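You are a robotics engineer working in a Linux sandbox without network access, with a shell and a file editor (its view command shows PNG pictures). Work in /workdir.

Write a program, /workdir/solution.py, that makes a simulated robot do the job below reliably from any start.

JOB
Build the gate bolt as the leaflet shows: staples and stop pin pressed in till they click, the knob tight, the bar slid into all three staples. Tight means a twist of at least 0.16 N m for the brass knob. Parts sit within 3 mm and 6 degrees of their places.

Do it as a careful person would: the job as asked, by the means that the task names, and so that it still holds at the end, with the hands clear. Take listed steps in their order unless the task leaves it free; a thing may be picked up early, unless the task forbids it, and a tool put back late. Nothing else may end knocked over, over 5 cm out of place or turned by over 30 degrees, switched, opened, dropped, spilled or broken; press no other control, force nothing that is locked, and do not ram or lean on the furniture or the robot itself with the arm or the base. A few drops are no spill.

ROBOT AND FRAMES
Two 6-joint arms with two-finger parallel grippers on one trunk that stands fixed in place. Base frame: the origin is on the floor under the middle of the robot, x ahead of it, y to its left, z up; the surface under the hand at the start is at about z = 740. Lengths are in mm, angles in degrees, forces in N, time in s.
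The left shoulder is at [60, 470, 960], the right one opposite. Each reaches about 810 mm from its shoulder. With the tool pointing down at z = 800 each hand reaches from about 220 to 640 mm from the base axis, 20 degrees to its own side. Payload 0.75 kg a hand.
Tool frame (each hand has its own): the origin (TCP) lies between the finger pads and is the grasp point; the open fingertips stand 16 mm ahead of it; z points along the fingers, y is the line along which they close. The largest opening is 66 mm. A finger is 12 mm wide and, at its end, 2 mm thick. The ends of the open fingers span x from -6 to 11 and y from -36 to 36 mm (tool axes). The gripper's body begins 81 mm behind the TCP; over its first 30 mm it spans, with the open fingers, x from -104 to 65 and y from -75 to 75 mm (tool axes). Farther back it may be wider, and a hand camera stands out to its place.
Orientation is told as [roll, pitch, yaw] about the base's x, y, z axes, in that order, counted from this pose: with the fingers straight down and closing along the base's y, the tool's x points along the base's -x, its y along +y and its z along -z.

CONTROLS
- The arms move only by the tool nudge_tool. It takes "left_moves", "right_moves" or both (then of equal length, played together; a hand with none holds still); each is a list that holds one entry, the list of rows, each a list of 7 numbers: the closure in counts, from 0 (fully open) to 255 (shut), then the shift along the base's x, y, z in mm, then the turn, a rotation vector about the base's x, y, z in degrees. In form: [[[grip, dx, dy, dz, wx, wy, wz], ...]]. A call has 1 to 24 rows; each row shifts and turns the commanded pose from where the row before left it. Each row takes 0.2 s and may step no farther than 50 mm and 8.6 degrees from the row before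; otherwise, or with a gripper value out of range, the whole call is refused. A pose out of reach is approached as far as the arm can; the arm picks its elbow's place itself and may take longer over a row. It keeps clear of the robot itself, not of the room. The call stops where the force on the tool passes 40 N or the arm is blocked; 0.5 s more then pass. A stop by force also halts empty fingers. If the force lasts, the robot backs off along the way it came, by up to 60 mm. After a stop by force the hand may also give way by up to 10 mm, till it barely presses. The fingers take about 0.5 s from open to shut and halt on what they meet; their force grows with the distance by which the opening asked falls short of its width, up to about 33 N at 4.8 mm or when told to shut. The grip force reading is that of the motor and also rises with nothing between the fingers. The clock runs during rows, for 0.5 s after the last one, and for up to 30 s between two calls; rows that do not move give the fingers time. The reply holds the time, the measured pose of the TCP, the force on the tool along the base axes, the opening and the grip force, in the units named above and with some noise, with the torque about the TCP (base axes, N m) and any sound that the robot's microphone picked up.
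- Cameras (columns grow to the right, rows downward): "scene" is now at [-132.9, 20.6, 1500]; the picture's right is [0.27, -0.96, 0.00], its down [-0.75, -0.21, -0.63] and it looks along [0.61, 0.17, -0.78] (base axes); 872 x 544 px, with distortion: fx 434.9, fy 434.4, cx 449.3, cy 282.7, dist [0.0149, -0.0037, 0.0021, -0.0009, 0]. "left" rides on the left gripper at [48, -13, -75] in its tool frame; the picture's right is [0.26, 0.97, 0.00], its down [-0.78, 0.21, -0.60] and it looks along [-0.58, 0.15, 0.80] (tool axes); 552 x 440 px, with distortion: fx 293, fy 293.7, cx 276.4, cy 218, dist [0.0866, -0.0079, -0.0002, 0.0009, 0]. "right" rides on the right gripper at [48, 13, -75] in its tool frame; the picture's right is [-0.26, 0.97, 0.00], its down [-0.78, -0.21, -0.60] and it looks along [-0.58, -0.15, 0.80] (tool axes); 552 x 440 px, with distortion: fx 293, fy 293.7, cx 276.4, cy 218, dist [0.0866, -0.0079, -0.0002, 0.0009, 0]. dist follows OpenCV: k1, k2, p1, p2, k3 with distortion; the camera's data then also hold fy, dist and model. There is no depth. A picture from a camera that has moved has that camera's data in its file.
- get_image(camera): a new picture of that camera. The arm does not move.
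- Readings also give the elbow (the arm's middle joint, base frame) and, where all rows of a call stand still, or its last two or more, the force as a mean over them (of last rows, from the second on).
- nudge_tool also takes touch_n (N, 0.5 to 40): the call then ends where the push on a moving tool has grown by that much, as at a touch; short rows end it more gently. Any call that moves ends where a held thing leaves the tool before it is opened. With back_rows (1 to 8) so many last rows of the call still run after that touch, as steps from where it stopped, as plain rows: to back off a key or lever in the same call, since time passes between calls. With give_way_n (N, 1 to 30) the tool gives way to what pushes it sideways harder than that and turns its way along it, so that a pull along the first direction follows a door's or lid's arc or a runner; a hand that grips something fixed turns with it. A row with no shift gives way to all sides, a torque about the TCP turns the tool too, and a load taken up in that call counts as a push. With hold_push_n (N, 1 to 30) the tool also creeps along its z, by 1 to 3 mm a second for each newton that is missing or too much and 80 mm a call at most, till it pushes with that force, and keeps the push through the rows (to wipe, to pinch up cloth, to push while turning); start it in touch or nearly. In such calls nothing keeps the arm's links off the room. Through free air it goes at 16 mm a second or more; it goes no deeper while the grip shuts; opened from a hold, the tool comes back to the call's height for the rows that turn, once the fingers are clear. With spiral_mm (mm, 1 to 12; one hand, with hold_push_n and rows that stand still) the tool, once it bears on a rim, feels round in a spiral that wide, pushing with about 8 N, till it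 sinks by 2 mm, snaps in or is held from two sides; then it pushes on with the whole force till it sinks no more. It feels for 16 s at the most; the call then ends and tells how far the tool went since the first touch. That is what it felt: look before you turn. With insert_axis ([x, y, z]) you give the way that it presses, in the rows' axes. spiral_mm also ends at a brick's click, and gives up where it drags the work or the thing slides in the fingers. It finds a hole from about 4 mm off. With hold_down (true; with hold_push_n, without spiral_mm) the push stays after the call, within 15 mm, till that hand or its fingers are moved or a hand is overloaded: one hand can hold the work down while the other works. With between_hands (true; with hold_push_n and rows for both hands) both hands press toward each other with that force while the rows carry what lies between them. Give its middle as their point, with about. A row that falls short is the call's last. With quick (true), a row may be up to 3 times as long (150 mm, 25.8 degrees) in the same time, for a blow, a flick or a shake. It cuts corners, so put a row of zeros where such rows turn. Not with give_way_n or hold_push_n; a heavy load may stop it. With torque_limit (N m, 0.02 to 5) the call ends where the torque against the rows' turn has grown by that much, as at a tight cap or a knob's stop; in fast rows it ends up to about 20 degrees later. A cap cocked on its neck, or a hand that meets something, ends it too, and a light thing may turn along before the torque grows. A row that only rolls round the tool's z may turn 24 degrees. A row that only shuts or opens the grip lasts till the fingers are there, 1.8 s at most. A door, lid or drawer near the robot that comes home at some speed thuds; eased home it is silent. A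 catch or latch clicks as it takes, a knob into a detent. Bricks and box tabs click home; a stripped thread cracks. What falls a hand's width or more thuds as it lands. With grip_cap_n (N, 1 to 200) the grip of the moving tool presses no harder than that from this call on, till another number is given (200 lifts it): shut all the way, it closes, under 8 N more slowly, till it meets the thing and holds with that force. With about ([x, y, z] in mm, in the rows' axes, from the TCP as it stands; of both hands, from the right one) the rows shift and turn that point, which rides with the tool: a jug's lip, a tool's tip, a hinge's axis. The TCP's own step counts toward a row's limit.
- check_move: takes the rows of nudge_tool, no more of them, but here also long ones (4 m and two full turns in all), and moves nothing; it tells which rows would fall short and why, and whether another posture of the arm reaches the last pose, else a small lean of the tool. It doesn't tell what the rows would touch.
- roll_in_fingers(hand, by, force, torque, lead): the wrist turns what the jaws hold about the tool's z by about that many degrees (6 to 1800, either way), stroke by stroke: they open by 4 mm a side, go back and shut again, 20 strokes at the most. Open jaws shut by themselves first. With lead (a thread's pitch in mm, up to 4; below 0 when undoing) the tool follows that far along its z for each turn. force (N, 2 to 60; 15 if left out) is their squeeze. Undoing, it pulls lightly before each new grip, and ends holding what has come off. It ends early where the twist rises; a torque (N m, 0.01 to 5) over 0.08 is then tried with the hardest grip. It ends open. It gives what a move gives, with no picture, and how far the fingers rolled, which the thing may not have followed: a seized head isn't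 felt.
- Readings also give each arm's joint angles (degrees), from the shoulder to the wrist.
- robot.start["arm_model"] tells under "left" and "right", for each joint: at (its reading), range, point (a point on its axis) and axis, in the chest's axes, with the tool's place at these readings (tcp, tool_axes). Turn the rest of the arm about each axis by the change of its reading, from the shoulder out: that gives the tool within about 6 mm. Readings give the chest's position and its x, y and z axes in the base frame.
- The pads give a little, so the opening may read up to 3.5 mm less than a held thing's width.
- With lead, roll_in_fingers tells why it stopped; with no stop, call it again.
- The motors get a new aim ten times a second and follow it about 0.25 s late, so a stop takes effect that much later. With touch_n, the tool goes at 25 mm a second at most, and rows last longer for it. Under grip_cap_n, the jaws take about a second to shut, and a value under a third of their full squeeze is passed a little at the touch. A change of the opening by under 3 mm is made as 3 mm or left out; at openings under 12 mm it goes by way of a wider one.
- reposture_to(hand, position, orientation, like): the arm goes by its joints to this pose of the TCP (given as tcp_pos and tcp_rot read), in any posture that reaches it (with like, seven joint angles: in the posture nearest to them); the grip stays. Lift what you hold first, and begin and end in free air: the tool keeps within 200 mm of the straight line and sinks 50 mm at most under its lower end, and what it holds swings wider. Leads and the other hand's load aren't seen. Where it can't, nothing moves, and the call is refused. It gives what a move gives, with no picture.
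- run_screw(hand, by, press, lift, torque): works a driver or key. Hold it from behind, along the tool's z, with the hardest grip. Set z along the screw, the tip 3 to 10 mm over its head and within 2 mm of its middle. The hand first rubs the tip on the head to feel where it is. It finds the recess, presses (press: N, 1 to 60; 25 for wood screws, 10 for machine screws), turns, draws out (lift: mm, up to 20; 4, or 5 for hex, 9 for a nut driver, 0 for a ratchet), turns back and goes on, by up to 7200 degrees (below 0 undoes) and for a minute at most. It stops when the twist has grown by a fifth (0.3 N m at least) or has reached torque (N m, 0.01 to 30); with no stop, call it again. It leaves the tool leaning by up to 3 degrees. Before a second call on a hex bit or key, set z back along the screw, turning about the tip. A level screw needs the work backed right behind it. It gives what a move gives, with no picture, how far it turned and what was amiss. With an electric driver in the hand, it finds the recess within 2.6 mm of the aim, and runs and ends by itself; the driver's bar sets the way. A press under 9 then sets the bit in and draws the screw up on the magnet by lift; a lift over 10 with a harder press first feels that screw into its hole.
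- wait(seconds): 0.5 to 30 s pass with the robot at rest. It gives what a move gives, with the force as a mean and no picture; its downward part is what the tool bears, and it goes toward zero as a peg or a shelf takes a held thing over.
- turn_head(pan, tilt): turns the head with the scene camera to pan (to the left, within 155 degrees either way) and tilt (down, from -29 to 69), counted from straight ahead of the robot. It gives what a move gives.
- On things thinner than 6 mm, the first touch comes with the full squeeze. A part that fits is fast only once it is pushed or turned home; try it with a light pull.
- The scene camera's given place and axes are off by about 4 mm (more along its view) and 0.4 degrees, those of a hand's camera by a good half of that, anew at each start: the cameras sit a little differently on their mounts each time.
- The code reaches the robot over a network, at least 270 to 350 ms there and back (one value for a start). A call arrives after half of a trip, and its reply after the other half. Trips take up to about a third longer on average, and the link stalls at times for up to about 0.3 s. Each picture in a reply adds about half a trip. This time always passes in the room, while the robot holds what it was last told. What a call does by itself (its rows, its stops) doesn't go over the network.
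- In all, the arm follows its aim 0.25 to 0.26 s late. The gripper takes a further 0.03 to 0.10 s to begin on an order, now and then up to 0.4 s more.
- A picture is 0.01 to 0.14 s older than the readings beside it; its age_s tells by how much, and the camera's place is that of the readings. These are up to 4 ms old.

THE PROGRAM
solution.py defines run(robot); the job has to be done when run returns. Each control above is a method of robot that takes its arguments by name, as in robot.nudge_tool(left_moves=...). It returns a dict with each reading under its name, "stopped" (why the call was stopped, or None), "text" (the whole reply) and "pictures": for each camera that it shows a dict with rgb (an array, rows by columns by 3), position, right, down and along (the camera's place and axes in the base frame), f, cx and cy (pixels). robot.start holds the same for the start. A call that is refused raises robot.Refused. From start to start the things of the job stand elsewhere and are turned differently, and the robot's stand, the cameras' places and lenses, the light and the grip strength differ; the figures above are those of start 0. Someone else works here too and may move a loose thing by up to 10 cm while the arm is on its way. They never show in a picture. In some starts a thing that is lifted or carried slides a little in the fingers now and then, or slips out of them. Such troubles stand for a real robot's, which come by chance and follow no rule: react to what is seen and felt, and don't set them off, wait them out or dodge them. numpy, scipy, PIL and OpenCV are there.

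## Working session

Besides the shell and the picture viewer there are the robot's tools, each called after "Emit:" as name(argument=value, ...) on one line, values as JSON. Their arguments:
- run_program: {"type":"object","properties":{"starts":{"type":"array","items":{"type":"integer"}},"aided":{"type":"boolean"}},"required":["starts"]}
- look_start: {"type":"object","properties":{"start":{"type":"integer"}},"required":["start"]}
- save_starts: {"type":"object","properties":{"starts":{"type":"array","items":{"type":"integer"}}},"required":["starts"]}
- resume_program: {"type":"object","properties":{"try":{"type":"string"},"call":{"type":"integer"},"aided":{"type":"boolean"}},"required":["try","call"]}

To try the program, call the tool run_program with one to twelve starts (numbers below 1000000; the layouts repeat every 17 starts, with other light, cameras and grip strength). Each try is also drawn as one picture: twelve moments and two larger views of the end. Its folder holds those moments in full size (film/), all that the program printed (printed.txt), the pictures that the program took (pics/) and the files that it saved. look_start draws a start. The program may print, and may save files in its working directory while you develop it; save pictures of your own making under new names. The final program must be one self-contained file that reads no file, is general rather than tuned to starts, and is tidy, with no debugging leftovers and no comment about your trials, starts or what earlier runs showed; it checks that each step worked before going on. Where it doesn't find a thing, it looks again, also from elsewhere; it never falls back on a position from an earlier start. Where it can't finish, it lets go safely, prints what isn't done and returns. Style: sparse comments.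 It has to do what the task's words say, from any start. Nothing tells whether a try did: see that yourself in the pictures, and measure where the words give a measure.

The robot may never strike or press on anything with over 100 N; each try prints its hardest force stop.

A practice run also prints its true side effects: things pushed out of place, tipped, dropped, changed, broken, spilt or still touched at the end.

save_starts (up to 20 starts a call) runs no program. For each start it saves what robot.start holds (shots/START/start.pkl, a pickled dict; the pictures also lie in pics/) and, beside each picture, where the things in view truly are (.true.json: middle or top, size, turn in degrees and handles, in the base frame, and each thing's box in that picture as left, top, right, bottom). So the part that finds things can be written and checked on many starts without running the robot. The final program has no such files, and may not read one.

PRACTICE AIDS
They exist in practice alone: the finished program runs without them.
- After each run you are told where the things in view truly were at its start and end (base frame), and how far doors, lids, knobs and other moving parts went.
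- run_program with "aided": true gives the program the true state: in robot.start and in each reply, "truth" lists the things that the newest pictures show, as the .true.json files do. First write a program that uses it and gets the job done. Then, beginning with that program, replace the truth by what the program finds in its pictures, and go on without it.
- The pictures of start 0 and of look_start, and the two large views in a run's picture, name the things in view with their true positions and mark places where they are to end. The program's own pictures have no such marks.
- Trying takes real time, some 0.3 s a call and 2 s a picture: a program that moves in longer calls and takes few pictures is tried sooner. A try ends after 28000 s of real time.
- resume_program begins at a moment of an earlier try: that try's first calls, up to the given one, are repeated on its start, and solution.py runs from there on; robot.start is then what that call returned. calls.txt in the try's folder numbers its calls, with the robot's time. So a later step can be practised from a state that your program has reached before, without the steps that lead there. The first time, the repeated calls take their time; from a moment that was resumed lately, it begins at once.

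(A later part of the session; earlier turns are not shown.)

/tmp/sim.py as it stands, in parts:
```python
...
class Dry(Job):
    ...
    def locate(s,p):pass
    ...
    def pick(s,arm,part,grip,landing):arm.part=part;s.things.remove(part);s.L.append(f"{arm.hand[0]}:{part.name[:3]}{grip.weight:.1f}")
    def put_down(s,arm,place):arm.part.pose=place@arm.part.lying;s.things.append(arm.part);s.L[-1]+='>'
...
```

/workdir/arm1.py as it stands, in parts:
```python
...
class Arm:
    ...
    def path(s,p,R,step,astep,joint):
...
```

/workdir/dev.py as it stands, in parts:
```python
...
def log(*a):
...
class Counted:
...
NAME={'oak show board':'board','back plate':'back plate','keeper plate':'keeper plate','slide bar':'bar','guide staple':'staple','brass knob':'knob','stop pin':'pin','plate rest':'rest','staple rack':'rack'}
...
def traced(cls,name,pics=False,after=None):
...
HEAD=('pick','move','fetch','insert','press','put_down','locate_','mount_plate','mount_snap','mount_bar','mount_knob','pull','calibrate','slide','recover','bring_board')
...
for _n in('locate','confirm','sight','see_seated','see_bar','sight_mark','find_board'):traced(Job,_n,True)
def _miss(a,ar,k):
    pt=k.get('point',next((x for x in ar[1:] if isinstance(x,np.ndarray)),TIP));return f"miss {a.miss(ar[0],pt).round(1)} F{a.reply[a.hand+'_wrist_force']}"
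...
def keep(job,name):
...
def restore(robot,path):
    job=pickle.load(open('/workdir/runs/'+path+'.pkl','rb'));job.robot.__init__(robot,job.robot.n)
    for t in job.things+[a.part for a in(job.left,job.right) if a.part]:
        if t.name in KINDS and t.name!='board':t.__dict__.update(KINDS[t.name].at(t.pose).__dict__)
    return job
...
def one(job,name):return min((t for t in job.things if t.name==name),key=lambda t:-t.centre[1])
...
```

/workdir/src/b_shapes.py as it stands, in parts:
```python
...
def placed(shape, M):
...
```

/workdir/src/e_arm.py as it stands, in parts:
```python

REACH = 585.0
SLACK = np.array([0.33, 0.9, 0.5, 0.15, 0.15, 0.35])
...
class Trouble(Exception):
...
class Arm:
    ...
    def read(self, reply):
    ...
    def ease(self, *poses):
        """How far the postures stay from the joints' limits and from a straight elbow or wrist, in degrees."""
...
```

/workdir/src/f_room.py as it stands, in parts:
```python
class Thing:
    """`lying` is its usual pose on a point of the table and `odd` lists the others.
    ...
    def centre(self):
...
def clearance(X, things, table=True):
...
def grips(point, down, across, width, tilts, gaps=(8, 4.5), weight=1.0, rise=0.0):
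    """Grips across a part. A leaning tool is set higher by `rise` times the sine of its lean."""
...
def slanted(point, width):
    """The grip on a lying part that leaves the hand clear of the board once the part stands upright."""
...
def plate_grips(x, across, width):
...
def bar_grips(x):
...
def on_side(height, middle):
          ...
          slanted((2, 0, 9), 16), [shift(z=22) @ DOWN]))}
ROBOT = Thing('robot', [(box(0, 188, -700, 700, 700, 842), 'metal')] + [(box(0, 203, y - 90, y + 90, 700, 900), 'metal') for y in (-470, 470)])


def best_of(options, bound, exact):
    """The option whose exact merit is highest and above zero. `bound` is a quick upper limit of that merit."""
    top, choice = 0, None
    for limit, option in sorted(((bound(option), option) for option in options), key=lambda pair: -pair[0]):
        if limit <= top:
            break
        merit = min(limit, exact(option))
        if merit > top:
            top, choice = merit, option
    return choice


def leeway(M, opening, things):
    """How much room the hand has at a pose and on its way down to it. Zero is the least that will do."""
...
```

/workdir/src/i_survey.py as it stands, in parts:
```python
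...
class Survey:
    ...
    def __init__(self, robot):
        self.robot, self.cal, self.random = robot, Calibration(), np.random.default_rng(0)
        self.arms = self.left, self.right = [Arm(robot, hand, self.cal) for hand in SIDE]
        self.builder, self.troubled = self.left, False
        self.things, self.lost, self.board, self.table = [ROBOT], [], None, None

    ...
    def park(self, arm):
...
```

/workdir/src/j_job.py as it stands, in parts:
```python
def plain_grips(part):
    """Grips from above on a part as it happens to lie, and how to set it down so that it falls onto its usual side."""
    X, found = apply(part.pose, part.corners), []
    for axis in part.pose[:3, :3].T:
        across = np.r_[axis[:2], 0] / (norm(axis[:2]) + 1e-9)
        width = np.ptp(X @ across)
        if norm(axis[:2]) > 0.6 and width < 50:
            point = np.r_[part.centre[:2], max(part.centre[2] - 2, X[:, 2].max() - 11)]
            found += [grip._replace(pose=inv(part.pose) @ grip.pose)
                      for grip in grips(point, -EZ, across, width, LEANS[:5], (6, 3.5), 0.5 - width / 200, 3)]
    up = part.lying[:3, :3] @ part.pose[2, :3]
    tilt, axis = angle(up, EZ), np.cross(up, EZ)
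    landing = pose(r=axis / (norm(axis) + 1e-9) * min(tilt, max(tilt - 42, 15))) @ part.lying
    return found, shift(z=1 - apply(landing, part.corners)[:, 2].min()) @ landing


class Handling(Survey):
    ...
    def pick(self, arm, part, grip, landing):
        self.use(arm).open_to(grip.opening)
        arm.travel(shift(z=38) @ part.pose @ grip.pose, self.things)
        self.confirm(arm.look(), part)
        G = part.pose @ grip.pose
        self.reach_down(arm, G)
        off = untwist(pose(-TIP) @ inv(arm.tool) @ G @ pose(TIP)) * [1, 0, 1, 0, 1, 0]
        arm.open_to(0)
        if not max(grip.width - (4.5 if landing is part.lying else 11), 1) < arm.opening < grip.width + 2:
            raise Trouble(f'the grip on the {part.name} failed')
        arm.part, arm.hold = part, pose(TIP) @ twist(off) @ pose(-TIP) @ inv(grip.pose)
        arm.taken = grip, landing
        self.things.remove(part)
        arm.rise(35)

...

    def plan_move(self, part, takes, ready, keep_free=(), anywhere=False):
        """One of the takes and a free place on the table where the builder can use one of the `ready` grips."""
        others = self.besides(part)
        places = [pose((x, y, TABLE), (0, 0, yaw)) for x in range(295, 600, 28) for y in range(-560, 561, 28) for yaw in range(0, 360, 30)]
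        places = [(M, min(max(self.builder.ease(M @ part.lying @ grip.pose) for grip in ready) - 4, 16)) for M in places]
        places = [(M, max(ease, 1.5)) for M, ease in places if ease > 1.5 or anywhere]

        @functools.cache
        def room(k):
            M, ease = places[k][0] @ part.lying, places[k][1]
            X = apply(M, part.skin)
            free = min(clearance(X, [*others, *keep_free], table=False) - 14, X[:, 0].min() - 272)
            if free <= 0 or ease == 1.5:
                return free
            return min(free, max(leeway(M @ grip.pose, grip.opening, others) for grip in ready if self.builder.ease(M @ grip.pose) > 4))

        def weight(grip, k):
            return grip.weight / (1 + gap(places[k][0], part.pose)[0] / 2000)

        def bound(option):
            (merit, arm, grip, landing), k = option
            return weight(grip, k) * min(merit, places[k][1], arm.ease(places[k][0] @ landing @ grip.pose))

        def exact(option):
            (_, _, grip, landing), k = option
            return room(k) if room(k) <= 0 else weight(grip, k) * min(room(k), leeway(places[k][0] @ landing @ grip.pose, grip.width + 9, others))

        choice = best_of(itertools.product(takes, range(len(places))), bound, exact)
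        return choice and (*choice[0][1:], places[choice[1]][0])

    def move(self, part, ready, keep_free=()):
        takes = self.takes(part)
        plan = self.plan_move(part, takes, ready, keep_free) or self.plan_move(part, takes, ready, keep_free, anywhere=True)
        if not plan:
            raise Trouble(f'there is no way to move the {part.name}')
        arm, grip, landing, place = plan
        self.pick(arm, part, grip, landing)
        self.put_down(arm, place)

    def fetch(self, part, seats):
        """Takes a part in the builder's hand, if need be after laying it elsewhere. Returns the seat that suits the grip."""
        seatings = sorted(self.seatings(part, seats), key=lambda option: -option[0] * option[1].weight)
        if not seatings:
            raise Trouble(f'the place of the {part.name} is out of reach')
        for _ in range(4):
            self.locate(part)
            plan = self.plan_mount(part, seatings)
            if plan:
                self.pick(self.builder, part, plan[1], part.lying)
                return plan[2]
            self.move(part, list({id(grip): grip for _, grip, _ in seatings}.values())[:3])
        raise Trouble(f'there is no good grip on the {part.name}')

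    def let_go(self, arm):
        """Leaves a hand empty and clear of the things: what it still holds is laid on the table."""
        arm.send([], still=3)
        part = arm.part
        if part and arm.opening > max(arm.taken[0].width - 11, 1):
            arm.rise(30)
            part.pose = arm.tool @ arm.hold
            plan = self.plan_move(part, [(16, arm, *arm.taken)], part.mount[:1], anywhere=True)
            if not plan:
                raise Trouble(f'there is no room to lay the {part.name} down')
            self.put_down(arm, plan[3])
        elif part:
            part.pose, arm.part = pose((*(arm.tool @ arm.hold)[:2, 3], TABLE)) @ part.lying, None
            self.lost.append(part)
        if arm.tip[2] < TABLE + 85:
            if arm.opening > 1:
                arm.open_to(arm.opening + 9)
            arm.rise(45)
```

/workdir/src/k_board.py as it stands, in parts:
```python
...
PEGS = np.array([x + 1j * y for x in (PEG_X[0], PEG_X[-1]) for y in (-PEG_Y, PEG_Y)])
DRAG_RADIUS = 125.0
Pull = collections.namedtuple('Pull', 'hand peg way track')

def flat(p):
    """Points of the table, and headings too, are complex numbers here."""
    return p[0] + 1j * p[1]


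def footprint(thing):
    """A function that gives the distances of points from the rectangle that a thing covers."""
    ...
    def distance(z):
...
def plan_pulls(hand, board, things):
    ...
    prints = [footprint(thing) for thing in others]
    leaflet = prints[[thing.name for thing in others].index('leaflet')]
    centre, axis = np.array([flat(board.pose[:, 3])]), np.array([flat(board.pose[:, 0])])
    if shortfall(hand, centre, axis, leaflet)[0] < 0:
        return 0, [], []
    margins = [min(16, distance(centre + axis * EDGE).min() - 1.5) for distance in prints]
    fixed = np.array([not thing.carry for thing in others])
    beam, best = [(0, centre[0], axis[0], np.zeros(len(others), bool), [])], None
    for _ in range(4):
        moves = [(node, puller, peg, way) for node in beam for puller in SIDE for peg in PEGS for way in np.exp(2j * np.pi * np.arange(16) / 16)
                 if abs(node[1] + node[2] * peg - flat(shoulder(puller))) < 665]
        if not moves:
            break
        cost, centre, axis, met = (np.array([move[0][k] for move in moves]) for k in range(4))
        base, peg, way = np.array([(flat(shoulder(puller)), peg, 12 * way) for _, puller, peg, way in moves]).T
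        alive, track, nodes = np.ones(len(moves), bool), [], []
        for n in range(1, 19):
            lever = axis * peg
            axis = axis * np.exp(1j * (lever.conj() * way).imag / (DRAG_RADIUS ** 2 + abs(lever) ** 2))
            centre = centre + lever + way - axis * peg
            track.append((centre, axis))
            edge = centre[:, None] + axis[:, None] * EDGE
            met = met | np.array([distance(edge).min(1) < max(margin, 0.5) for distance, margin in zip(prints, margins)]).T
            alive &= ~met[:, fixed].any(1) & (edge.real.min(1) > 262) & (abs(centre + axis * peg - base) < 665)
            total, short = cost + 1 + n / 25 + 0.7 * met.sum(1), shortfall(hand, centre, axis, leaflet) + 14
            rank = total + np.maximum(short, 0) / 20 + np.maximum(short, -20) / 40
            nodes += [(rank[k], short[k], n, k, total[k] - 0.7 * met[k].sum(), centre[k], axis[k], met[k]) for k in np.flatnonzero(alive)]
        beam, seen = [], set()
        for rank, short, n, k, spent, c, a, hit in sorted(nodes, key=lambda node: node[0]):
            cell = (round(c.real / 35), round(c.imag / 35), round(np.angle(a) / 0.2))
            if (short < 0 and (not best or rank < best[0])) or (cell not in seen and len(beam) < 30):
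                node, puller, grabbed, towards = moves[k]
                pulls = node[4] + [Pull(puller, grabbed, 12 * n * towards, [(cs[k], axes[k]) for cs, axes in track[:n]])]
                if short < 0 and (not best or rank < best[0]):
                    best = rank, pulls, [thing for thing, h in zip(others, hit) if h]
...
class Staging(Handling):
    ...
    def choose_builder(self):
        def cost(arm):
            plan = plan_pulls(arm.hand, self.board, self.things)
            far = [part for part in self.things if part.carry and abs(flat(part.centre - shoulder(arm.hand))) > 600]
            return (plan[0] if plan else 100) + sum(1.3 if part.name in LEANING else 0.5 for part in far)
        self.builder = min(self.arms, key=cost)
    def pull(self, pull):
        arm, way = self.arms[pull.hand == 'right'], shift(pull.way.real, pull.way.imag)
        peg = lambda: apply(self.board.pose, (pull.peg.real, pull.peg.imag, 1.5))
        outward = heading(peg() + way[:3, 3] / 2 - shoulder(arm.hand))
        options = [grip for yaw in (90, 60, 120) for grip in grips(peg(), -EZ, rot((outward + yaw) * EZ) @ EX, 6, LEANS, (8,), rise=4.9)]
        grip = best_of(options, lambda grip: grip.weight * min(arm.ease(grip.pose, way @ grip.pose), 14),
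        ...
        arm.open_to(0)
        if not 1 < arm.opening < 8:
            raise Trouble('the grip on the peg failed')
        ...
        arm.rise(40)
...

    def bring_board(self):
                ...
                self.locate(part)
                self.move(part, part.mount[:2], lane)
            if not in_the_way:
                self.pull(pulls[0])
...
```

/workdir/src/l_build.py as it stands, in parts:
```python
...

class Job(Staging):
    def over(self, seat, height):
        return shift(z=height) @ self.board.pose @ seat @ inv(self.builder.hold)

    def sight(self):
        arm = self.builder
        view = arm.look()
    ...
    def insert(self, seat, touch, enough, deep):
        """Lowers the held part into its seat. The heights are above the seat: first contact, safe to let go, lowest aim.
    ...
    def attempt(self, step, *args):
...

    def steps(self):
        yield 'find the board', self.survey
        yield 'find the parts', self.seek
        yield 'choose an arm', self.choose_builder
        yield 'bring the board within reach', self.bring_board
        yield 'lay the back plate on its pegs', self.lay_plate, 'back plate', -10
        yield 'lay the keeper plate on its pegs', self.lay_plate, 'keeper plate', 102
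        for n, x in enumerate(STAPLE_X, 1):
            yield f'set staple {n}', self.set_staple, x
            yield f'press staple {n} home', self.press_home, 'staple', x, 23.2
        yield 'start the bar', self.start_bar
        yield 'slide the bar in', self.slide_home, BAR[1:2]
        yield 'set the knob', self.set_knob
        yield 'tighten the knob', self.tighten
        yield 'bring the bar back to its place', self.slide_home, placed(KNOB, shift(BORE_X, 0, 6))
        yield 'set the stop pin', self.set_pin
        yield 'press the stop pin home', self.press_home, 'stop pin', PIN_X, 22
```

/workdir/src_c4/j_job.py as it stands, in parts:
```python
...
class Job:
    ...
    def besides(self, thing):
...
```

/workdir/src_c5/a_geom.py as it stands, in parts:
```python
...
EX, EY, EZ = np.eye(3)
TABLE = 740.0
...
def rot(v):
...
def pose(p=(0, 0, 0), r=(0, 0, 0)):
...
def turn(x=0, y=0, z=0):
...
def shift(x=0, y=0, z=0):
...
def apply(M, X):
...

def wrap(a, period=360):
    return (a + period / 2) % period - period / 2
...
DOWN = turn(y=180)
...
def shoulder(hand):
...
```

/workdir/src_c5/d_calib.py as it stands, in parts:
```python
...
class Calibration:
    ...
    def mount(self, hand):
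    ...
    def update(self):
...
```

```bash
cd /tmp; sed -i '1s/.*/exec(open("\/tmp\/sim.py").read().rsplit("if __name__",1)[0])/' t2.py; OMP_NUM_THREADS=1 python3 t2.py
```

```text
staple ready / carry: count of yaws; y from 200 to -200
520 ................. .................
490 ........211...... .....1234231.....
460 .....2.22221..... .....3568653.....
430 ....233322221.... ....366aa9663....
400 ...1434334322.... ...1668bcb8661...
370 ..135444344222... ..1466bbcbb6641..
340 ..3555664443221.. ..366bbcccba663..
310 .146576653332211. .1468bcccccb9641.
280 .356886654332211. .357bbcccccbb753.
knob ready / carry: count of yaws; y from 200 to -200
520 ..........1...... .................
490 ........211...... .....1454541.....
460 .....2122221..... ....1357c7531....
430 ....233322221.... ....366ccc663....
400 ...1434334322.... ...166bcccb661...
370 ..135444344222... ..1466ccccc6641..
340 ..3555564443221.. ..366ccccccc663..
310 .146776653333211. .146accccccca641.
280 .357886654332221. .357ccccccccc753.
back plate ready / carry: count of yaws; y from 200 to -200
520 ................. .................
490 ................. ........2........
460 ......32......... ......32423......
430 .....2574........ .....2576752.....
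400 ....156996....... ....1568a8651....
370 ....5599b9....... ....5588a8855....
340 ...3579bbb7...... ...3568aaa8653...
310 ...579bbbb96..... ...568aaaaa865...
280 ..3579bbbbb7..... ..3568aaaaa8653..
bar ready / carry: count of yaws; y from 200 to -200
520 ................. .................
490 ................. ........4........
460 ......21......... ......42424......
430 .....4662........ .....4688864.....
400 ....468a42....... ....468aca864....
370 ...266aac42...... ...266aacaa662...
340 ...468accc4...... ...468accca864...
310 ..468acccca2..... ..468accccca864..
280 ..468accccc41.... ..468accccca864..
2 left (np.float64(4.1), [('left', 216), ('left', 84)], ['back plate', 'keeper plate'], np.complex128(531+251j), -99)
2 right (np.float64(3.1), [('right', 120), ('right', 144)], ['pin'], np.complex128(490-291j), -94)
6 left (np.float64(6.5), [('right', 96), ('left', 144)], ['keeper plate', 'bar', 'staple', 'staple', 'staple', 'knob'], np.complex128(448+124j), 37)
6 right (np.float64(1.7), [('right', 216)], [], np.complex128(531-237j), 94)
14 left (np.float64(3.5), [('left', 216), ('left', 48)], ['keeper plate'], np.complex128(507+215j), -84)
14 right (np.float64(2.9), [('right', 216)], ['staple', 'knob'], np.complex128(494-255j), -87)
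16 left (np.float64(7.1), [('left', 108), ('right', 192), ('left', 108)], ['bar', 'staple', 'knob', 'pin'], np.complex128(333+110j), 86)
16 right (np.float64(2.4), [('right', 216)], ['staple'], np.complex128(542-283j), 79)
```

```bash
cd /workdir; python3 - <<'E'
def sub(f,a,b,n=1):
    s=open(f).read();assert a in s,(f,a);open(f,'w').write(s.replace(a,b,n))
s=open('src/f_room.py').read()
a=s.index("LEANS = ");b=s.index("ROBOT = ")
s=s[:a]+'''def small_grips(*spots):
    return [grip for point, across, width, weight in spots for grip in grips(point, EX, across, width, LEANS, weight=weight, rise=3)]


LEANS = (0, 12, -12, 24, -24, 36, -36, 48, -48)
KINDS = {thing.name: thing for thing in (
    Thing('board', BOARD, shift(z=BOARD_H)),
    Thing('rack', RACK),
    Thing('rest', REST),
    Thing('back plate', BACK, carry=[grip for x in (0, 10, -10) for grip in plate_grips(x, EY, 54)]),
    Thing('keeper plate', KEEPER, carry=plate_grips(0, EY, 54) + plate_grips(0, EX, 52)),
    Thing('bar', BAR, shift(z=6), bar_grips(0), odd=[shift(z=9) @ turn(x=90)]),
    Thing('knob', KNOB, on_side(13, 12.8), small_grips(((7.5, 0, 21), EY, 26, 1), ((5, 0, 3), EY, 15, 0.5), ((3, 0, 12.8), EZ, 39.6, 0.3)),
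          slanted((2.5, 0, 18.5), 26), [shift(z=32.6) @ DOWN]),
    Thing('staple', STAPLE, on_side(7, 1.1),
          small_grips(((4.5, 0, 8), EY, 32, 1), ((4, 0, 15.7), EZ, 5, 0.5), ((4, 13, 6), EY, 6, 0.45), ((4, -13, 6), EY, 6, 0.45)),
          slanted((0, 0, 9), 32), [shift(z=18.2) @ DOWN, shift(z=16) @ turn(x=90)]),
    Thing('pin', PIN, on_side(8, 5), small_grips(((5, 0, 9), EY, 16, 1), ((4, 0, -6.5), EY, 5.7, 0.45), ((3, 0, 5), EZ, 34, 0.3)),
          slanted((2, 0, 9), 16), [shift(z=22) @ DOWN]))}
'''+s[b:]
s=s.replace('''

def best_of(''','''MIDWAY = Thing('midway', [(box(270, 450, -90, 90, TABLE, TABLE + 20), 'green')])


def best_of(''',1).replace("(-470, 470)])\nMIDWAY","(-470, 470)])\nMIDWAY")
open('src/f_room.py','w').write(s)
f='src/j_job.py'
sub(f,"""    for axis in part.pose[:3, :3].T:
        across = np.r_[axis[:2], 0] / (norm(axis[:2]) + 1e-9)""","""    for axis, askew in itertools.product(part.pose[:3, :3].T, (0, 20, -20)):
        across = rot(askew * EZ) @ np.r_[axis[:2], 0] / (norm(axis[:2]) + 1e-9)""")
sub(f,"LEANS[:5], (6, 3.5), 0.5 - width / 200, 3)]","LEANS, (6, 3.5), 0.4 - width / 250 - abs(askew) / 200, 3)]")
s=open(f).read()
a=s.index("    def plan_move");b=s.index("        @functools.cache")
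s=s[:a]+'''    def plan_move(self, part, takes, ready=(), keep_free=()):
        """One of the takes and a free place on the table, if `ready` grips are given a place where the builder can use one."""
        others = self.besides(part)
        near = lambda arm, x, y: abs(x + 1j * y - flat(shoulder(arm.hand))) < 720
        places = [pose((x, y, TABLE), (0, 0, yaw)) for x in range(295, 600, 22) for y in range(-594, 595, 22)
                  if any(near(take[1], x, y) for take in takes) and (near(self.builder, x, y) or not ready) for yaw in range(0, 360, 30)]
        usable = lambda M: [(self.builder.ease(M @ grip.pose) - 4, grip) for grip in ready]
        places = [(M, max([min(ease, 16) for ease, _ in usable(M @ part.lying)], default=16)) for M in places]
        places = [place for place in places if place[1] > 0]

'''+s[b:]
a=s.index("            M, ease = places[k][0] @ part.lying");b=s.index("        def weight(grip")
s=s[:a]+'''            M = places[k][0] @ part.lying
            X = apply(M, part.skin)
            free = min(clearance(X, [*others, *keep_free], table=False) - 12, X[:, 0].min() - 270)
            if free <= 0 or not ready:
                return free
            return min(free, max(leeway(M @ grip.pose, grip.opening, others) for ease, grip in usable(M) if ease > 0))

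'''+s[b:]
a=s.index("    def move(");b=s.index("    def fetch")
s=s[:a]+'''    def move(self, part, ready, keep_free=()):
        """Lays a part where it suits the `ready` grips, or else nearer to the builder, or else just off the ground to keep free."""
        takes = self.takes(part)
        if not takes:
            raise Trouble(f'the fingers find no hold on the {part.name}')
        plan = self.plan_move(part, takes, ready, keep_free)
        if not plan and all(take[1] is not self.builder for take in takes):
            plan = self.plan_move(part, takes, part.carry[:20:2], keep_free)
        if not plan and keep_free:
            plan = self.plan_move(part, takes, (), keep_free)
        if plan:
            arm, grip, landing, place = plan
            self.pick(arm, part, grip, landing)
            self.put_down(arm, place)
        return bool(plan)

    def make_room(self, part):
        """Takes another part away from where both arms reach."""
        inside = [other for other in self.besides(part) if other.carry and MIDWAY.distance(apply(other.pose, other.skin)) < 10]
        for other in sorted(inside, key=lambda other: norm(other.centre - MIDWAY.centre)):
            self.locate(other)
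            if self.takes(other) and self.move(other, other.mount[:2], [MIDWAY]):
                return
        raise Trouble(f'there is no room for the {part.name}')

'''+s[b:]
s=s.replace("""        for _ in range(4):
            self.locate(part)""","""        for _ in range(8):
            self.locate(part)""")
s=s.replace("""            self.move(part, list({id(grip): grip for _, grip, _ in seatings}.values())[:3])
""","""            if not self.move(part, list({id(grip): grip for _, grip, _ in seatings}.values())[:3]):
                self.make_room(part)
""")
s=s.replace("[(16, arm, *arm.taken)], part.mount[:1], anywhere=True)","[(16, arm, *arm.taken)])")
open(f,'w').write(s)
f='src/k_board.py'
sub(f,'''def flat(p):
    """Points of the table, and headings too, are complex numbers here."""
    return p[0] + 1j * p[1]


''','')
sub('src/a_geom.py','''def wrap(''','''def flat(p):
    """A point or direction on the table as a complex number."""
    return p[0] + 1j * p[1]


def wrap(''')
sub(f,"""            rank = total + np.maximum(short, 0) / 20 + np.maximum(short, -20) / 40
""","""            z = (PASSAGE - centre[:, None]) / axis[:, None]
            barred = ((abs(z.real) < 185) & (abs(z.imag) < 93)).mean(1)
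            rank = total + np.maximum(short, 0) / 20 + np.maximum(short, -20) / 40 + 3 * barred ** 2
""")
sub(f,"DRAG_RADIUS = ","PASSAGE = np.array([300 - 60j, 300, 300 + 60j, 350 - 50j, 350, 350 + 50j, 410])\nDRAG_RADIUS = ")
sub(f,"sum(1.3 if part.name in LEANING else 0.5 for part in far)","sum(1.8 if part.name in LEANING else 0.5 for part in far)")
sub(f,"""                self.move(part, part.mount[:2], lane)
""","""                if not self.move(part, part.mount[:2], lane):
                    raise Trouble(f'there is no room for the {part.name}')
""")
E
grep -n -A3 "^ROBOT" src/f_room.py; cd /tmp; sed -i 's/\*.03\*/*.03*/' sim.py; OMP_NUM_THREADS=1 timeout 560 python3 /tmp/sim.py
```

```text
124:ROBOT = Thing('robot', [(box(0, 188, -700, 700, 700, 842), 'metal')] + [(box(0, 203, y - 90, y + 90, 700, 900), 'metal') for y in (-470, 470)])
125-MIDWAY = Thing('midway', [(box(270, 450, -90, 90, TABLE, TABLE + 20), 'green')])
126-
127-
0 9s LEFT PULLr60 PULLl84 B[510. 193.]-112 l:bac1.0(18) l:kee1.0(18) l:sta1.0> l:sta1.0(18) l:sta1.0> l:sta1.0(6) r:sta1.0> l:sta1.0(18) l:bar1.0(18) r:kno1.0> l:kno1.0(18) r:pin1.0> l:pin0.8(18)
1 10s LEFT l:bar1.0> PULLl144 PULLl120 B[525. 265.]66 l:bac1.0(18) l:kee0.8(18) l:sta1.0(18) r:sta1.0> l:sta1.0(18) r:sta1.0> l:sta1.0(18) l:bar1.0(18) l:kno1.0> l:kno1.0(18) r:pin0.3> l:pin1.0(18)
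2 15s LEFT l:bac0.8> l:kee0.8> PULLl216 PULLl84 B[531. 251.]-98 l:bac1.0(18) l:kee1.0(18) r:sta1.0> l:sta1.0(18) r:sta1.0> l:sta1.0(6) r:sta0.8> l:sta1.0(18) l:bar1.0(18) l:kno1.0(18) r:pin1.0> l:pin1.0(18)
3 11s LEFT l:kee0.8> PULLl144 B[535. 258.]-85 l:bac1.0(18) l:kee0.9(18) l:sta1.0(18) l:sta1.0> l:sta1.0(6) r:sta0.7> l:sta1.0(18) l:bar1.0(18) l:kno1.0> l:kno1.0(18) r:pin0.8> l:pin1.0(18)
4 13s LEFT l:bar1.0> PULLl96 B[483. 152.]-91 l:bac0.5(18) l:kee0.8(18) l:sta1.0> l:sta1.0(18) r:sta0.8> l:sta1.0(6) r:sta1.0> l:sta1.0(18) l:bar1.0(18) r:kno0.3> l:kno0.8(18) l:pin1.0> l:pin1.0(18)
5 14s LEFT l:sta1.0> PULLr156 PULLl36 B[516. 184.]-121 l:bac0.8(18) l:kee1.0(18) l:sta1.0(16) l:sta1.0(6) r:sta1.0> l:sta1.0(18) l:bar0.3> l:bar1.0(18) r:kno0.8> l:kno1.0(18) r:pin1.0> l:pin0.8(18)
6 17s RIGHT PULLr216 B[ 531. -237.]94 l:bac0.7> r:bac0.4(18) r:kee0.7(18) r:sta1.0(18) r:sta0.8> r:sta1.0(6) l:sta1.0> r:sta1.0(18) l:bar1.0> r:bar0.9(18) l:kno1.0> r:kno1.0(18) r:pin0.5> r:pin1.0(18)
7 11s LEFT PULLr204 PULLl24 B[511. 179.]-113 l:bac0.8(18) l:kee1.0(18) r:sta0.8> l:sta1.0(18) r:sta1.0> l:sta1.0(6) r:sta0.8> l:sta1.0(18) l:bar1.0(18) r:kno1.0> l:kno1.0(18) r:pin0.5> l:pin0.8(18)
8 17s LEFT l:sta1.0> PULLl156 PULLl144 B[444. 185.]-145 l:bac1.0(18) l:kee0.9(18) l:sta1.0(18) r:sta1.0> l:sta1.0(18) r:sta1.0> l:sta1.0(18) l:bar0.9(18) r:kno1.0> l:kno1.0(18) r:pin0.7> l:pin1.0(18)
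9 20s LEFT l:bar0.3> l:sta1.0> PULLl84 B[506. 205.]-120 l:bac0.8(18) l:kee1.0(18) l:sta1.0(18) l:sta1.0> l:sta1.0(12) r:sta1.0> l:sta1.0(18) l:bar0.9(18) r:kno1.0> l:kno1.0(18) r:pin0.8> l:pin1.0(18)
10 6s LEFT PULLl48 B[497. 196.]-85 l:bac1.0(18) l:kee0.9(18) l:sta0.8(18) l:sta0.2> l:sta1.0(6) r:sta1.0> l:sta1.0(18) l:bar1.0(18) r:kno0.7> l:kno1.0(18) r:pin1.0> l:pin1.0(18)
11 20s LEFT l:sta1.0> PULLl72 PULLl72 B[421. 167.]-147 l:bac1.0(18) l:kee1.0(18) l:sta1.0> l:sta1.0(18) l:sta0.3> l:sta1.0(18) r:sta1.0> l:sta1.0(18) l:bar0.9(18) r:kno0.4> l:kno1.0(18) r:pin1.0> l:pin0.8(18)
12 21s LEFT l:bar1.0> PULLl144 B[519. 265.]68 l:bac0.5(18) l:kee1.0(18) l:sta1.0> l:sta1.0(18) l:sta0.3> l:sta1.0(18) r:sta0.7> l:sta1.0(18) l:bar1.0(18) l:kno0.8> l:kno1.0(18) r:pin0.8> l:pin1.0(18)
13 12s LEFT l:bar1.0> PULLl132 B[517. 263.]-71 l:bac0.9(18) l:kee0.9(18) l:sta1.0> l:sta1.0(18) l:sta1.0> l:sta1.0(6) r:sta1.0> l:sta1.0(18) l:bar1.0(18) r:kno0.3> l:kno1.0(18) r:pin0.1> l:pin1.0(18)
14 14s LEFT l:kee0.8> PULLl216 PULLl60 B[506. 227.]-86 l:bac1.0(18) l:kee0.9(18) r:sta1.0> l:sta1.0(18) r:sta1.0> l:sta1.0(6) r:sta1.0> l:sta1.0(18) l:bar0.6(18) r:kno1.0> l:kno1.0(18) r:pin1.0> l:pin1.0(18)
15 14s LEFT l:bar0.9> PULLl144 PULLl204 B[540. 305.]-94 l:bac1.0(18) l:kee0.9(18) l:sta1.0> l:sta1.0(18) l:sta0.8> l:sta1.0(6) r:sta1.0> l:sta1.0(18) l:bar1.0(18) l:kno1.0(18) r:pin1.0> l:pin1.0(18)
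16 18s RIGHT r:sta1.0> PULLr216 B[ 541. -283.]80 l:bac1.0> r:bac0.9(18) l:kee1.0> r:kee0.8(18) r:sta0.8(18) r:sta1.0(6) r:sta1.0> r:sta1.0(18) r:bar0.7(18) r:kno0.8> r:kno1.0(18) r:pin1.0> r:pin1.0(18)
```

```bash
cd /workdir; python3 - <<'E'
def sub(f,a,b,n=1):
    s=open(f).read();assert a in s,(f,a);open(f,'w').write(s.replace(a,b,n))
f='src/j_job.py'
sub(f,"if not max(grip.width - (4.5 if landing is part.lying else 11), 1) < arm.opening < grip.width + 2:","if not max(grip.width - 4.5 if landing is part.lying else 0, EMPTY) < arm.opening < grip.width + 2:")
sub(f,"if part and arm.opening > max(arm.taken[0].width - 11, 1):","if part and arm.opening > EMPTY:")
sub(f,"if arm.opening > 1:","if arm.opening > EMPTY:")
sub('src/k_board.py',"if not 1 < arm.opening < 8:","if not EMPTY < arm.opening < 8:")
sub('src/e_arm.py',"REACH = 585.0","REACH, EMPTY = 585.0, 1.2")
f='src/l_build.py'
s=open(f).read()
s=s[:s.index("    def steps")]+'''    def steps(self):
        yield 'find the board', self.survey
        yield 'find the parts', self.seek
        yield 'choose an arm', self.choose_builder
        yield 'bring the board within reach', self.bring_board
        yield 'lay the back plate on its pegs', self.lay_plate, 'back plate', -10
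        yield 'lay the keeper plate on its pegs', self.lay_plate, 'keeper plate', 102
        for n, x in enumerate(STAPLE_X, 1):
            yield f'set staple {n}', self.set_staple, x
            yield f'press staple {n} home', self.press_home, 'staple', x, 23.2
        yield 'start the bar', self.start_bar
        yield 'slide the bar in', self.slide_home, BAR[1:2]
        yield 'set the knob', self.set_knob
        yield 'tighten the knob', self.tighten
        yield 'bring the bar back to its place', self.slide_home, placed(KNOB, shift(BORE_X, 0, 6))
        yield 'set the stop pin', self.set_pin
        yield 'press the stop pin home', self.press_home, 'stop pin', PIN_X, 22

    def build(self):
        presses = []
        while self.todo:
            step = self.todo[0]
            self.attempt(*step[1:])
            self.todo.pop(0)
            if step[1] == self.press_home and not any(step is press for press in presses):
                presses.append(step)
            if any('pop' in sound for sound in self.builder.sounds):
                self.todo[:0] = presses
            self.builder.sounds.clear()

    def withdraw(self):
        for arm in self.arms:
            try:
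                self.let_go(arm)
                self.park(arm)
            except (Trouble, self.robot.Refused) as trouble:
                print(f'The {arm.hand} hand is not parked, as {trouble}.')


def run(robot):
    job = Job(robot)
    try:
        job.build()
        print('The gate bolt is built.')
    except Trouble as trouble:
        print(f'Giving up, as {trouble}. Not done:', ', '.join(step[0] for step in job.todo) + '.')
    finally:
        job.withdraw()
'''
s=s.replace('''class Job(Staging):
''','''class Job(Staging):
    def __init__(self, robot):
        super().__init__(robot)
        self.todo, self.troubled = list(self.steps()), False

''')
open(f,'w').write(s)
sub('src/i_survey.py',"self.builder, self.troubled = self.left, False","self.builder = self.left")
s=open('dev.py').read()
a=s.index("HEAD=(");b=s.index("def _miss")
s=s[:a]+'''HEAD=('pick','move','fetch','insert','press','put_down','pull','slide','recover','seek','make_room','tighten','let_go')
for _n in HEAD+('plan_mount','plan_move','park','turn_knob','choose_builder','calibrate'):traced(Job,_n)
for _n in('examine','confirm','sight','see_seated','see_bar','see_knob','sight_mark','review'):traced(Job,_n,True)
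'''+s[b:]
s+='''
_attempt=Job.attempt
def _att(job,step,*a):
    name=job.todo[0][0].replace(' ','_');log('\\n#####',name,job.robot.n,'t',job.builder.reply['t'],'real',round(time.time()-TR.setdefault('t0',time.time())),'cpu',round(time.process_time()));keep(job,name)
    def st(*a):
        try:return step(*a)
        except Trouble as e:log('TROUBLE',job.robot.n,name,e);raise
    return _attempt(job,st,*a)
Job.attempt=_att
def final(job):
    r=job.robot.get_image(camera='scene')
    if r.get('truth'):
        b=[t for t in r['truth'] if 'board' in t['name']][0];B=pose((*b['centre'][:2],768),(0,0,b['yaw']))
        log('FINAL',[(NAME.get(t['name']),apply(inv(B),t['centre']).round(1).tolist(),t['tilt']) for t in r['truth'] if NAME.get(t['name']) not in(None,)+WOOD])
def go(robot,path=None,until=None):
    job=restore(robot,path) if path else Job(Counted(robot))
    if path:
        steps=list(job.steps());job.todo=[[s for s in steps if s[0]==t[0]][0] for t in job.todo]
    if until:job.todo=job.todo[:[s[0] for s in job.todo].index(until)+1]
    try:job.build();print('BUILT');log('BUILT')
    except Trouble as e:print('GAVE UP',job.todo[0][0],e);log('GAVE UP',e)
    except Exception:log(traceback.format_exc());print('CRASH',traceback.format_exc()[-300:])
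    keep(job,'end');job.withdraw();final(job);return job
'''
s=s.replace("if t.name in KINDS and t.name!='board':t.__dict__.update(KINDS[t.name].at(t.pose).__dict__)","if t.name in KINDS and t.name not in WOOD:t.__dict__.update(KINDS[t.name].at(t.pose).__dict__)\n    job.things=[ROBOT if t.name=='robot' else t for t in job.things]")
s=s.replace("for t in job.things+[a.part","for t in job.things+job.lost+[a.part")
open('dev.py','w').write(s)
E
cat > solution.py <<'E'
import sys;sys.path.insert(0,'/workdir')
from dev import *
def run(robot):go(robot)
E
python3 -c "
import sys;sys.path.insert(0,'/workdir')
from dev import *"
```

```text
(no output)
```

Emit:
run_program(starts=[3,10], aided=true)

```text
start 3: the program ran to its end; ended at 1210 s after 535 calls; force stops 1, the hardest at 40 N; side effects: staple is still touched; picture: runs/036_start3/film.png
truly, at the start (base frame, mm): oak show board middle [587.0, 124.0, 758.0], turned -87.0 degrees; back plate middle [360.0, 586.0, 755.0], turned 135.0 degrees; keeper plate middle [626.0, 372.0, 742.0], turned -104.0 degrees; slide bar middle [358.0, 379.0, 760.0], turned -25.0 degrees; guide staple middle [445.0, 164.0, 747.0], turned -145.0 degrees; guide staple middle [305.0, -180.0, 747.0], turned -6.0 degrees; guide staple middle [409.0, 81.0, 747.0], turned -5.0 degrees; brass knob middle [304.0, 4.0, 753.0], turned -123.0 degrees; stop pin middle [403.0, -235.0, 748.0], turned -90.0 degrees; staple rack middle [370.0, -80.0, 752.0], turned -90.0 degrees; plate rest middle [373.0, 467.0, 747.0], turned -87.0 degrees
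truly, at the end (base frame, mm): oak show board middle [545.0, 292.0, 758.0], turned -84.0 degrees; back plate middle [544.0, 302.0, 770.0], turned -84.0 degrees; keeper plate middle [556.0, 191.0, 770.0], turned 96.0 degrees; slide bar middle [358.0, 379.0, 760.0], turned -25.0 degrees; guide staple middle [425.0, 285.0, 770.0], turned 178.0 degrees; guide staple middle [305.0, -180.0, 747.0], turned -6.0 degrees; guide staple middle [540.0, 347.0, 774.0], turned 96.0 degrees; brass knob middle [304.0, 4.0, 753.0], turned -123.0 degrees; stop pin middle [403.0, -235.0, 748.0], turned -90.0 degrees; plate rest middle [373.0, 467.0, 747.0], turned -87.0 degrees; staple rack middle [370.0, -80.0, 752.0], turned -90.0 degrees; leaflet middle [809.0, 177.0, 873.0], turned -92.0 degrees
Trying again, as the left camera does not see the board as expected.
Trying again, as the staple is not in its seat.
Trying again, as the staple is not in its seat.
Trying again, as the fingers did not get down to their place.
Trying again, as the grip on the staple failed.
Trying again, as the grip on the staple failed.
Trying again, as the staple does not go in.
GAVE UP set staple 1 it went wrong too often
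The left hand is not parked, as the left arm was stopped: stopped in row 3 (left hand): the force on the tool passed its limit at 40 N (the readings are from after the stop); the commanded pose is now the measured one.

start 10: the program ran to its end; ended at 3134 s after 1413 calls; force stops 0; side effects: none; picture: runs/036_start10/film.png
truly, at the start (base frame, mm): oak show board middle [525.0, 160.0, 758.0], turned -90.0 degrees; back plate middle [539.0, 494.0, 742.0], turned -62.0 degrees; keeper plate middle [308.0, 307.0, 742.0], turned -174.0 degrees; slide bar middle [330.0, 166.0, 746.0], turned -105.0 degrees; guide staple middle [643.0, 91.0, 747.0], turned 64.0 degrees; guide staple middle [496.0, -123.0, 747.0], turned 115.0 degrees; guide staple middle [412.0, 101.0, 747.0], turned 104.0 degrees; brass knob middle [526.0, -29.0, 753.0], turned -118.0 degrees; stop pin middle [347.0, -261.0, 748.0], turned -58.0 degrees; staple rack middle [370.0, -80.0, 752.0], turned -90.0 degrees; plate rest middle [395.0, 470.0, 747.0], turned -90.0 degrees
truly, at the end (base frame, mm): oak show board middle [525.0, 160.0, 758.0], turned -90.0 degrees; back plate middle [539.0, 494.0, 742.0], turned -62.0 degrees; keeper plate middle [308.0, 307.0, 742.0], turned -174.0 degrees; slide bar middle [330.0, 166.0, 746.0], turned -105.0 degrees; guide staple middle [643.0, 91.0, 747.0], turned 64.0 degrees; guide staple middle [496.0, -123.0, 747.0], turned 115.0 degrees; guide staple middle [412.0, 101.0, 747.0], turned 104.0 degrees; brass knob middle [526.0, -29.0, 753.0], turned -118.0 degrees; stop pin middle [347.0, -261.0, 748.0], turned -58.0 degrees; plate rest middle [395.0, 470.0, 747.0], turned -90.0 degrees
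Trying again, as the pin is nowhere to be seen.
Trying again, as the pin is nowhere to be seen.
Trying again, as the pin is nowhere to be seen.
Trying again, as the pin is nowhere to be seen.
Trying again, as the pin is nowhere to be seen.
Trying again, as the pin is nowhere to be seen.
GAVE UP find the parts it went wrong too often
```

```bash
cd /workdir; ./L 036_start3 'travel|send|settle|open_to' | sed -n '30,175p'
```

```text
  26 > seek
  26-26 seek 
13-26 recover cpu1.6
  31-31 sight_mark View board[586 26 759] => True 
      fit[16]x4 s=0.93 n=197 d= [ 8.1 -6. 1. 0.2 -1.8 -0.1]
  34-34 sight_mark View board[585 26 759] => True 
      fit[16]x1 s=0.98 n=220 d= [-2.2 -3.2 -0.1 -0.6 0.3 -0.7]
  36-36 sight_mark View board[586 26 759] => True 
      fit[16]x1 s=0.95 n=259 d= [-0.3 -1.2 0.4 0. -0.2 0.2]
  38-38 sight_mark View board[586 26 759] => True 
      fit[16]x4 s=0.82 n=293 d= [0.1 0.2 0.5 0.1 0.1 0.1]
  41-41 sight_mark View board[586 26 759] => True 
      fit[16]x1 s=0.93 n=283 d= [-0.1 -0.4 0.2 0. -0.1 0.1]
  43-43 sight_mark View board[586 26 759] => True 
      fit[16]x1 s=0.94 n=258 d= [ 0.1 -0.1 -0.4 0.1 0.1 0. ]
  46-46 sight_mark View board[586 26 759] => True 
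      fit[16]x1 s=0.92 n=222 d= [ 0. 0.1 -0.4 0.1 0.1 0.1]
29-46 calibrate left 6 cpu3.2
  49-49 sight_mark View rack[362 -74 752] => True 
      fit[9]x4 s=0.99 n=153 d= [12.9 -2.2 -1.1 -0.4 -3.8 3.4]
  52-52 sight_mark View board[585 25 759] => True 
      fit[16]x1 s=0.91 n=213 d= [-8.1 9.4 2.7 -1.2 -1.1 2.8]
  55-55 sight_mark View rack[364 -78 752] => True 
      fit[9]x1 s=0.92 n=153 d= [-0.5 3.8 -1.6 0.1 -0.2 0.5]
  58-58 sight_mark View rack[364 -80 752] => True 
      fit[9]x1 s=0.97 n=182 d= [-0.6 -0.7 0.4 0.2 -0.3 -0. ]
  60-60 sight_mark View board[585 26 759] => True 
      fit[16]x1 s=0.89 n=266 d= [0.4 1.1 0.3 0. 0. 0.1]
  63-63 sight_mark View rack[365 -80 752] => True 
      fit[9]x1 s=0.97 n=148 d= [ 0.9 0.8 0.6 0. 0.2 -0.1]
  66-66 sight_mark View rack[364 -80 752] => True 
      fit[9]x1 s=0.87 n=239 d= [-0.6 -0.1 0.4 0.1 -0.1 0.1]
  69-69 sight_mark View rack[364 -80 752] => True 
      fit[9]x1 s=0.99 n=158 d= [-1.2 1.8 -1.1 0.6 1.4 -0.1]
46-69 calibrate right (rack[364 -80 752],board[586 26 759]) 7 cpu3.7
72-72 sight_mark View board[586 27 759] => True 
    fit[16]x10 s=0.82 n=212 d= [-1.5 6.5 2.4 0.2 -0. 0.2]
72-72 sight_mark View rack[364 -80 752] => True 
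    fit[9]x1 s=1.00 n=133 d= [ 0.2 4.6 0.6 0.2 -0. -0. ]

##### find_the_parts 72 t 139.7 real 80 cpu 18
=== ck find_the_parts 72
72 > seek
  74-80 examine pin[ 396 -234 748] => pin[ 397 -234 748] 
      fit[5]x22 s=0.32 n=157 d= [-1.1 2.1 0. -0. -0. 6.8]
      fit[2]x22 s=0.51 n=101 d= [ 1.6 0.2 0.3 -0. -0. -8.3]
  80-86 examine pin[240 -72 748] 
      fit[5]x22 s=0.12 n=124 d= [ 0.7 -0.1 -0.1 0. -0. 3.3]
      fit[2]x22 s=0.16 n=96 d= [-0.7 1. 0. -0. 0. 9.5]
  86-90 examine pin[242 -28 748] 
      fit[5]x22 s=0.18 n=162 d= [ 1.5 -2.2 -0.1 -0. -0.1 24. ]
      fit[2]x22 s=0.19 n=96 d= [ 5.6 3.5 0. 0. 0. 10.5]
  90-94 examine pin[240 8 748] 
      fit[5]x22 s=0.21 n=150 d= [ 0.8 6.8 0. -0. 0. 16.6]
      fit[2]x22 s=0.23 n=58 d= [ -1.8 -10.2 -0. -0. -0. -1.2]
  94-98 examine pin[242 -50 748] 
      fit[5]x22 s=0.17 n=161 d= [ 1.5 -2.1 -0.1 0. -0.1 24.3]
      fit[2]x22 s=0.18 n=103 d= [ 5.5 -1. 0.1 -0. -0. 8.4]
  101-105 examine staple[404 80 747] => staple[404 81 747] 
      fit[5]x13 s=0.62 n=201 d= [-2. 0.1 -0. -0. 0.1 19.8]
  105-110 examine staple[ 300 -180 747] => staple[ 299 -180 748] 
      fit[5]x13 s=0.70 n=208 d= [-1.8 -0.3 0.6 -0. 0.1 -6.2]
  110-115 examine staple[440 164 747] => staple[440 164 747] 
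      fit[5]x13 s=0.77 n=204 d= [-0.2 -0.2 -0.1 -0.1 0.1 4.7]
72-115 seek cpu8.9

##### choose_an_arm 115 t 326.9 real 118 cpu 27
=== ck choose_an_arm 115
115-115 choose_builder 

##### bring_the_board_within_reach 115 t 326.9 real 120 cpu 28
=== ck bring_the_board_within_reach 115
115-119 examine keeper plate[616 368 749] => keeper plate[622 371 743] 
    fit[7]x3 s=0.86 n=344 d= [-0.2 0.1 0.1 0.8 -0.4 -3.8]
119 > move keeper plate[622 371 743] (grip(z[ 0. 0. -1.],o66,w1.00),grip(z[ 0. 0. -1.],o66,w1.00)) 
  119-119 plan_move keeper plate[622 371 743] (grip(z[ 0. 0. -1.],o66,w1.00),grip(z[ 0. 0. -1.],o66,w1.00)) => (left,grip(z[ 0. 0. -1.],o66,w1.00),@[0. 0. 0.],@[581. 528.
  119 > pick left keeper plate[622 371 743] grip(z[ 0. 0. -1.],o66,w1.00) @[0. 0. 0.]
    122-122 confirm View keeper plate[622 371 742] 
        fit[7]x1 s=0.75 n=245 d= [ 0.3 -0. -0.2 -0.1 0.1 -0. ]
  119-128 pick 
  128 > put_down left @[581. 528. 740.]
    131-136 lower @[579.4 525.3 757.6] => -0.04 miss [-2.4 0.7 0.1 -0.3 0.6 -0.1] F[3.7, 1.6, -3.1] 
  128-138 put_down 
119-138 move => True cpu3.8
138 > pull (left,complex128,complex128,)
    160-160 sight_mark View board[571 241 759] => True 
        fit[16]x4 s=0.89 n=244 d= [-2.6 0.6 -0.4 0. 0.1 -2.9]
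  157-160 calibrate left 0 
138-160 pull 
160 > pull (left,complex128,complex128,)
    181-181 sight_mark View board[533 297 759] => True 
        fit[16]x4 s=0.92 n=259 d= [ 2.5 2.7 -0.1 -0. -0.1 1.2]
  178-181 calibrate left 0 
160-181 pull 
  184-184 sight_mark View board[533 297 759] => True 
      fit[16]x1 s=0.97 n=152 d= [0.3 0.2 0.1 0. 0.1 0.1]
  187-187 sight_mark View board[533 297 759] => True 
      fit[16]x1 s=0.93 n=200 d= [ 0.2 -0.4 -0.4 0. -0. 0.1]
  190-190 sight_mark View board[533 297 759] => True 
      fit[16]x1 s=0.95 n=221 d= [-0.6 0.1 0.4 0.1 0.1 0.1]
  193-193 sight_mark View board[533 297 759] => True 
      fit[16]x1 s=0.93 n=167 d= [-0.1 0.3 -0.3 0.2 -0.1 0. ]
181-193 calibrate left 4 cpu2.8

##### lay_the_back_plate_on_its_pegs 193 t 519.4 real 187 cpu 39
=== ck lay_the_back_plate_on_its_pegs 193
193 > fetch back plate[360 586 750] (@[-10. 0. 0.],@[-10. 0. 0.])
  193-197 examine back plate[360 586 750] => back plate[356 586 755] 
      fit[6]x4 s=0.77 n=300 d= [-0.8 0.6 -0.3 0.1 -0.1 0. ]
      fit[9]x4 s=0.85 n=586 d= [-4.4 0.3 4.7 -9.5 -1. -7.8]
  197-197 plan_mount back plate[356 586 755] => (18.00,grip(z[ 0. 0. -1.],o66,w1.00),@[-10. 0. 0.]) 
  197 > pick left back plate[356 586 755] grip(z[ 0. 0. -1.],o66,w1.00) @[0. 0. 0.]
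    200-200 confirm View back plate[356 586 754] 
        fit[9]x1 s=0.82 n=254 d= [ 0.1 -0.1 -0.1 -0. -0.1 -0. ]
  197-208 pick 
193-208 fetch => @[-10. 0. 0.] 
208 > insert @[-10. 0. 0.] 8.60 1.50 0
  211-212 sight 
      fit[9]x2 s=0.95 n=287 d= [ 0.1 0.3 -0.3 -0.3 -0. 0.2]
      fit[16]x2 s=0.98 n=133 d= [ 0.2 -0. -0.1 0. -0. -0. ]
  214-221 lower @[532.5 302.9 785.4] [ 4.3 0.1 17.6] => 0.23 miss [ 0.1 0.2 -0.2 0.1 0.1 0. ] F[4.4, -3.0, -3.7] 
208-221 insert 
223-226 see_seated back plate[532 307 771] @[-10. 0. 0.] 0 
    fit[16]x4 s=0.92 n=183 d= [-0.1 -0. -0.1 -0. 0. -0. ]
    fit[9]x4 s=0.86 n=248 d= [ 0.3 0.5 0.2 -0. 0.2 -0. ]

##### lay_the_keeper_plate_on_its_pegs 226 t 586.0 real 210 cpu 41
=== ck lay_the_keeper_plate_on_its_pegs 226
226 > fetch keeper plate[581 528 742] (@[102. 0. 0.],@[102. 0. 0.])
  226-231 examine keeper plate[581 528 742] => keeper plate[583 527 743] 
      fit[7]x3 s=0.75 n=353 d= [ 1.8 -0.5 0.2 0.4 0.2 -0. ]
  231-231 plan_mount keeper plate[583 527 743] => (18.00,grip(z[ 0. 0. -1.],o66,w1.00),@[102. 0. 0.]) 
  231 > pick left keeper plate[583 527 743] grip(z[ 0. 0. -1.],o66,w1.00) @[0. 0. 0.]
    233-233 confirm View keeper plate[583 527 743] 
        fit[7]x1 s=0.95 n=244 d= [-0.2 -0. -0.1 -0.1 0. 0.3]
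  231-238 pick 
226-238 fetch => @[102. 0. 0.] 
238 > insert @[102. 0. 0.] 8.60 1.50 0
  241-242 sight 
      fit[7]x2 s=0.68 n=273 d= [ 0. 0.8 -0.3 0.4 0.1 0.3]
      fit[25]x2 s=0.68 n=61 d= [ 0.2 0.2 0.2 -0.1 0. -0. ]
  244-252 lower @[545.8 192.4 785.1] [ 3.8 0.1 17.1] => 0.11 miss [ 0.1 0.5 -0.2 -0.1 0.2 0.2] F[-3.0, 1.7, -0.7] 
238-252 insert 
254-257 see_seated keeper plate[545 196 771] @[102. 0. 0.] 0 
    fit[25]x4 s=0.82 n=190 d= [ 0.2 0.1 0.3 -0. 0. -0.1]
    fit[7]x4 s=0.66 n=175 d= [-0. 0. 0.1 -0. 0.2 -0.1]
```

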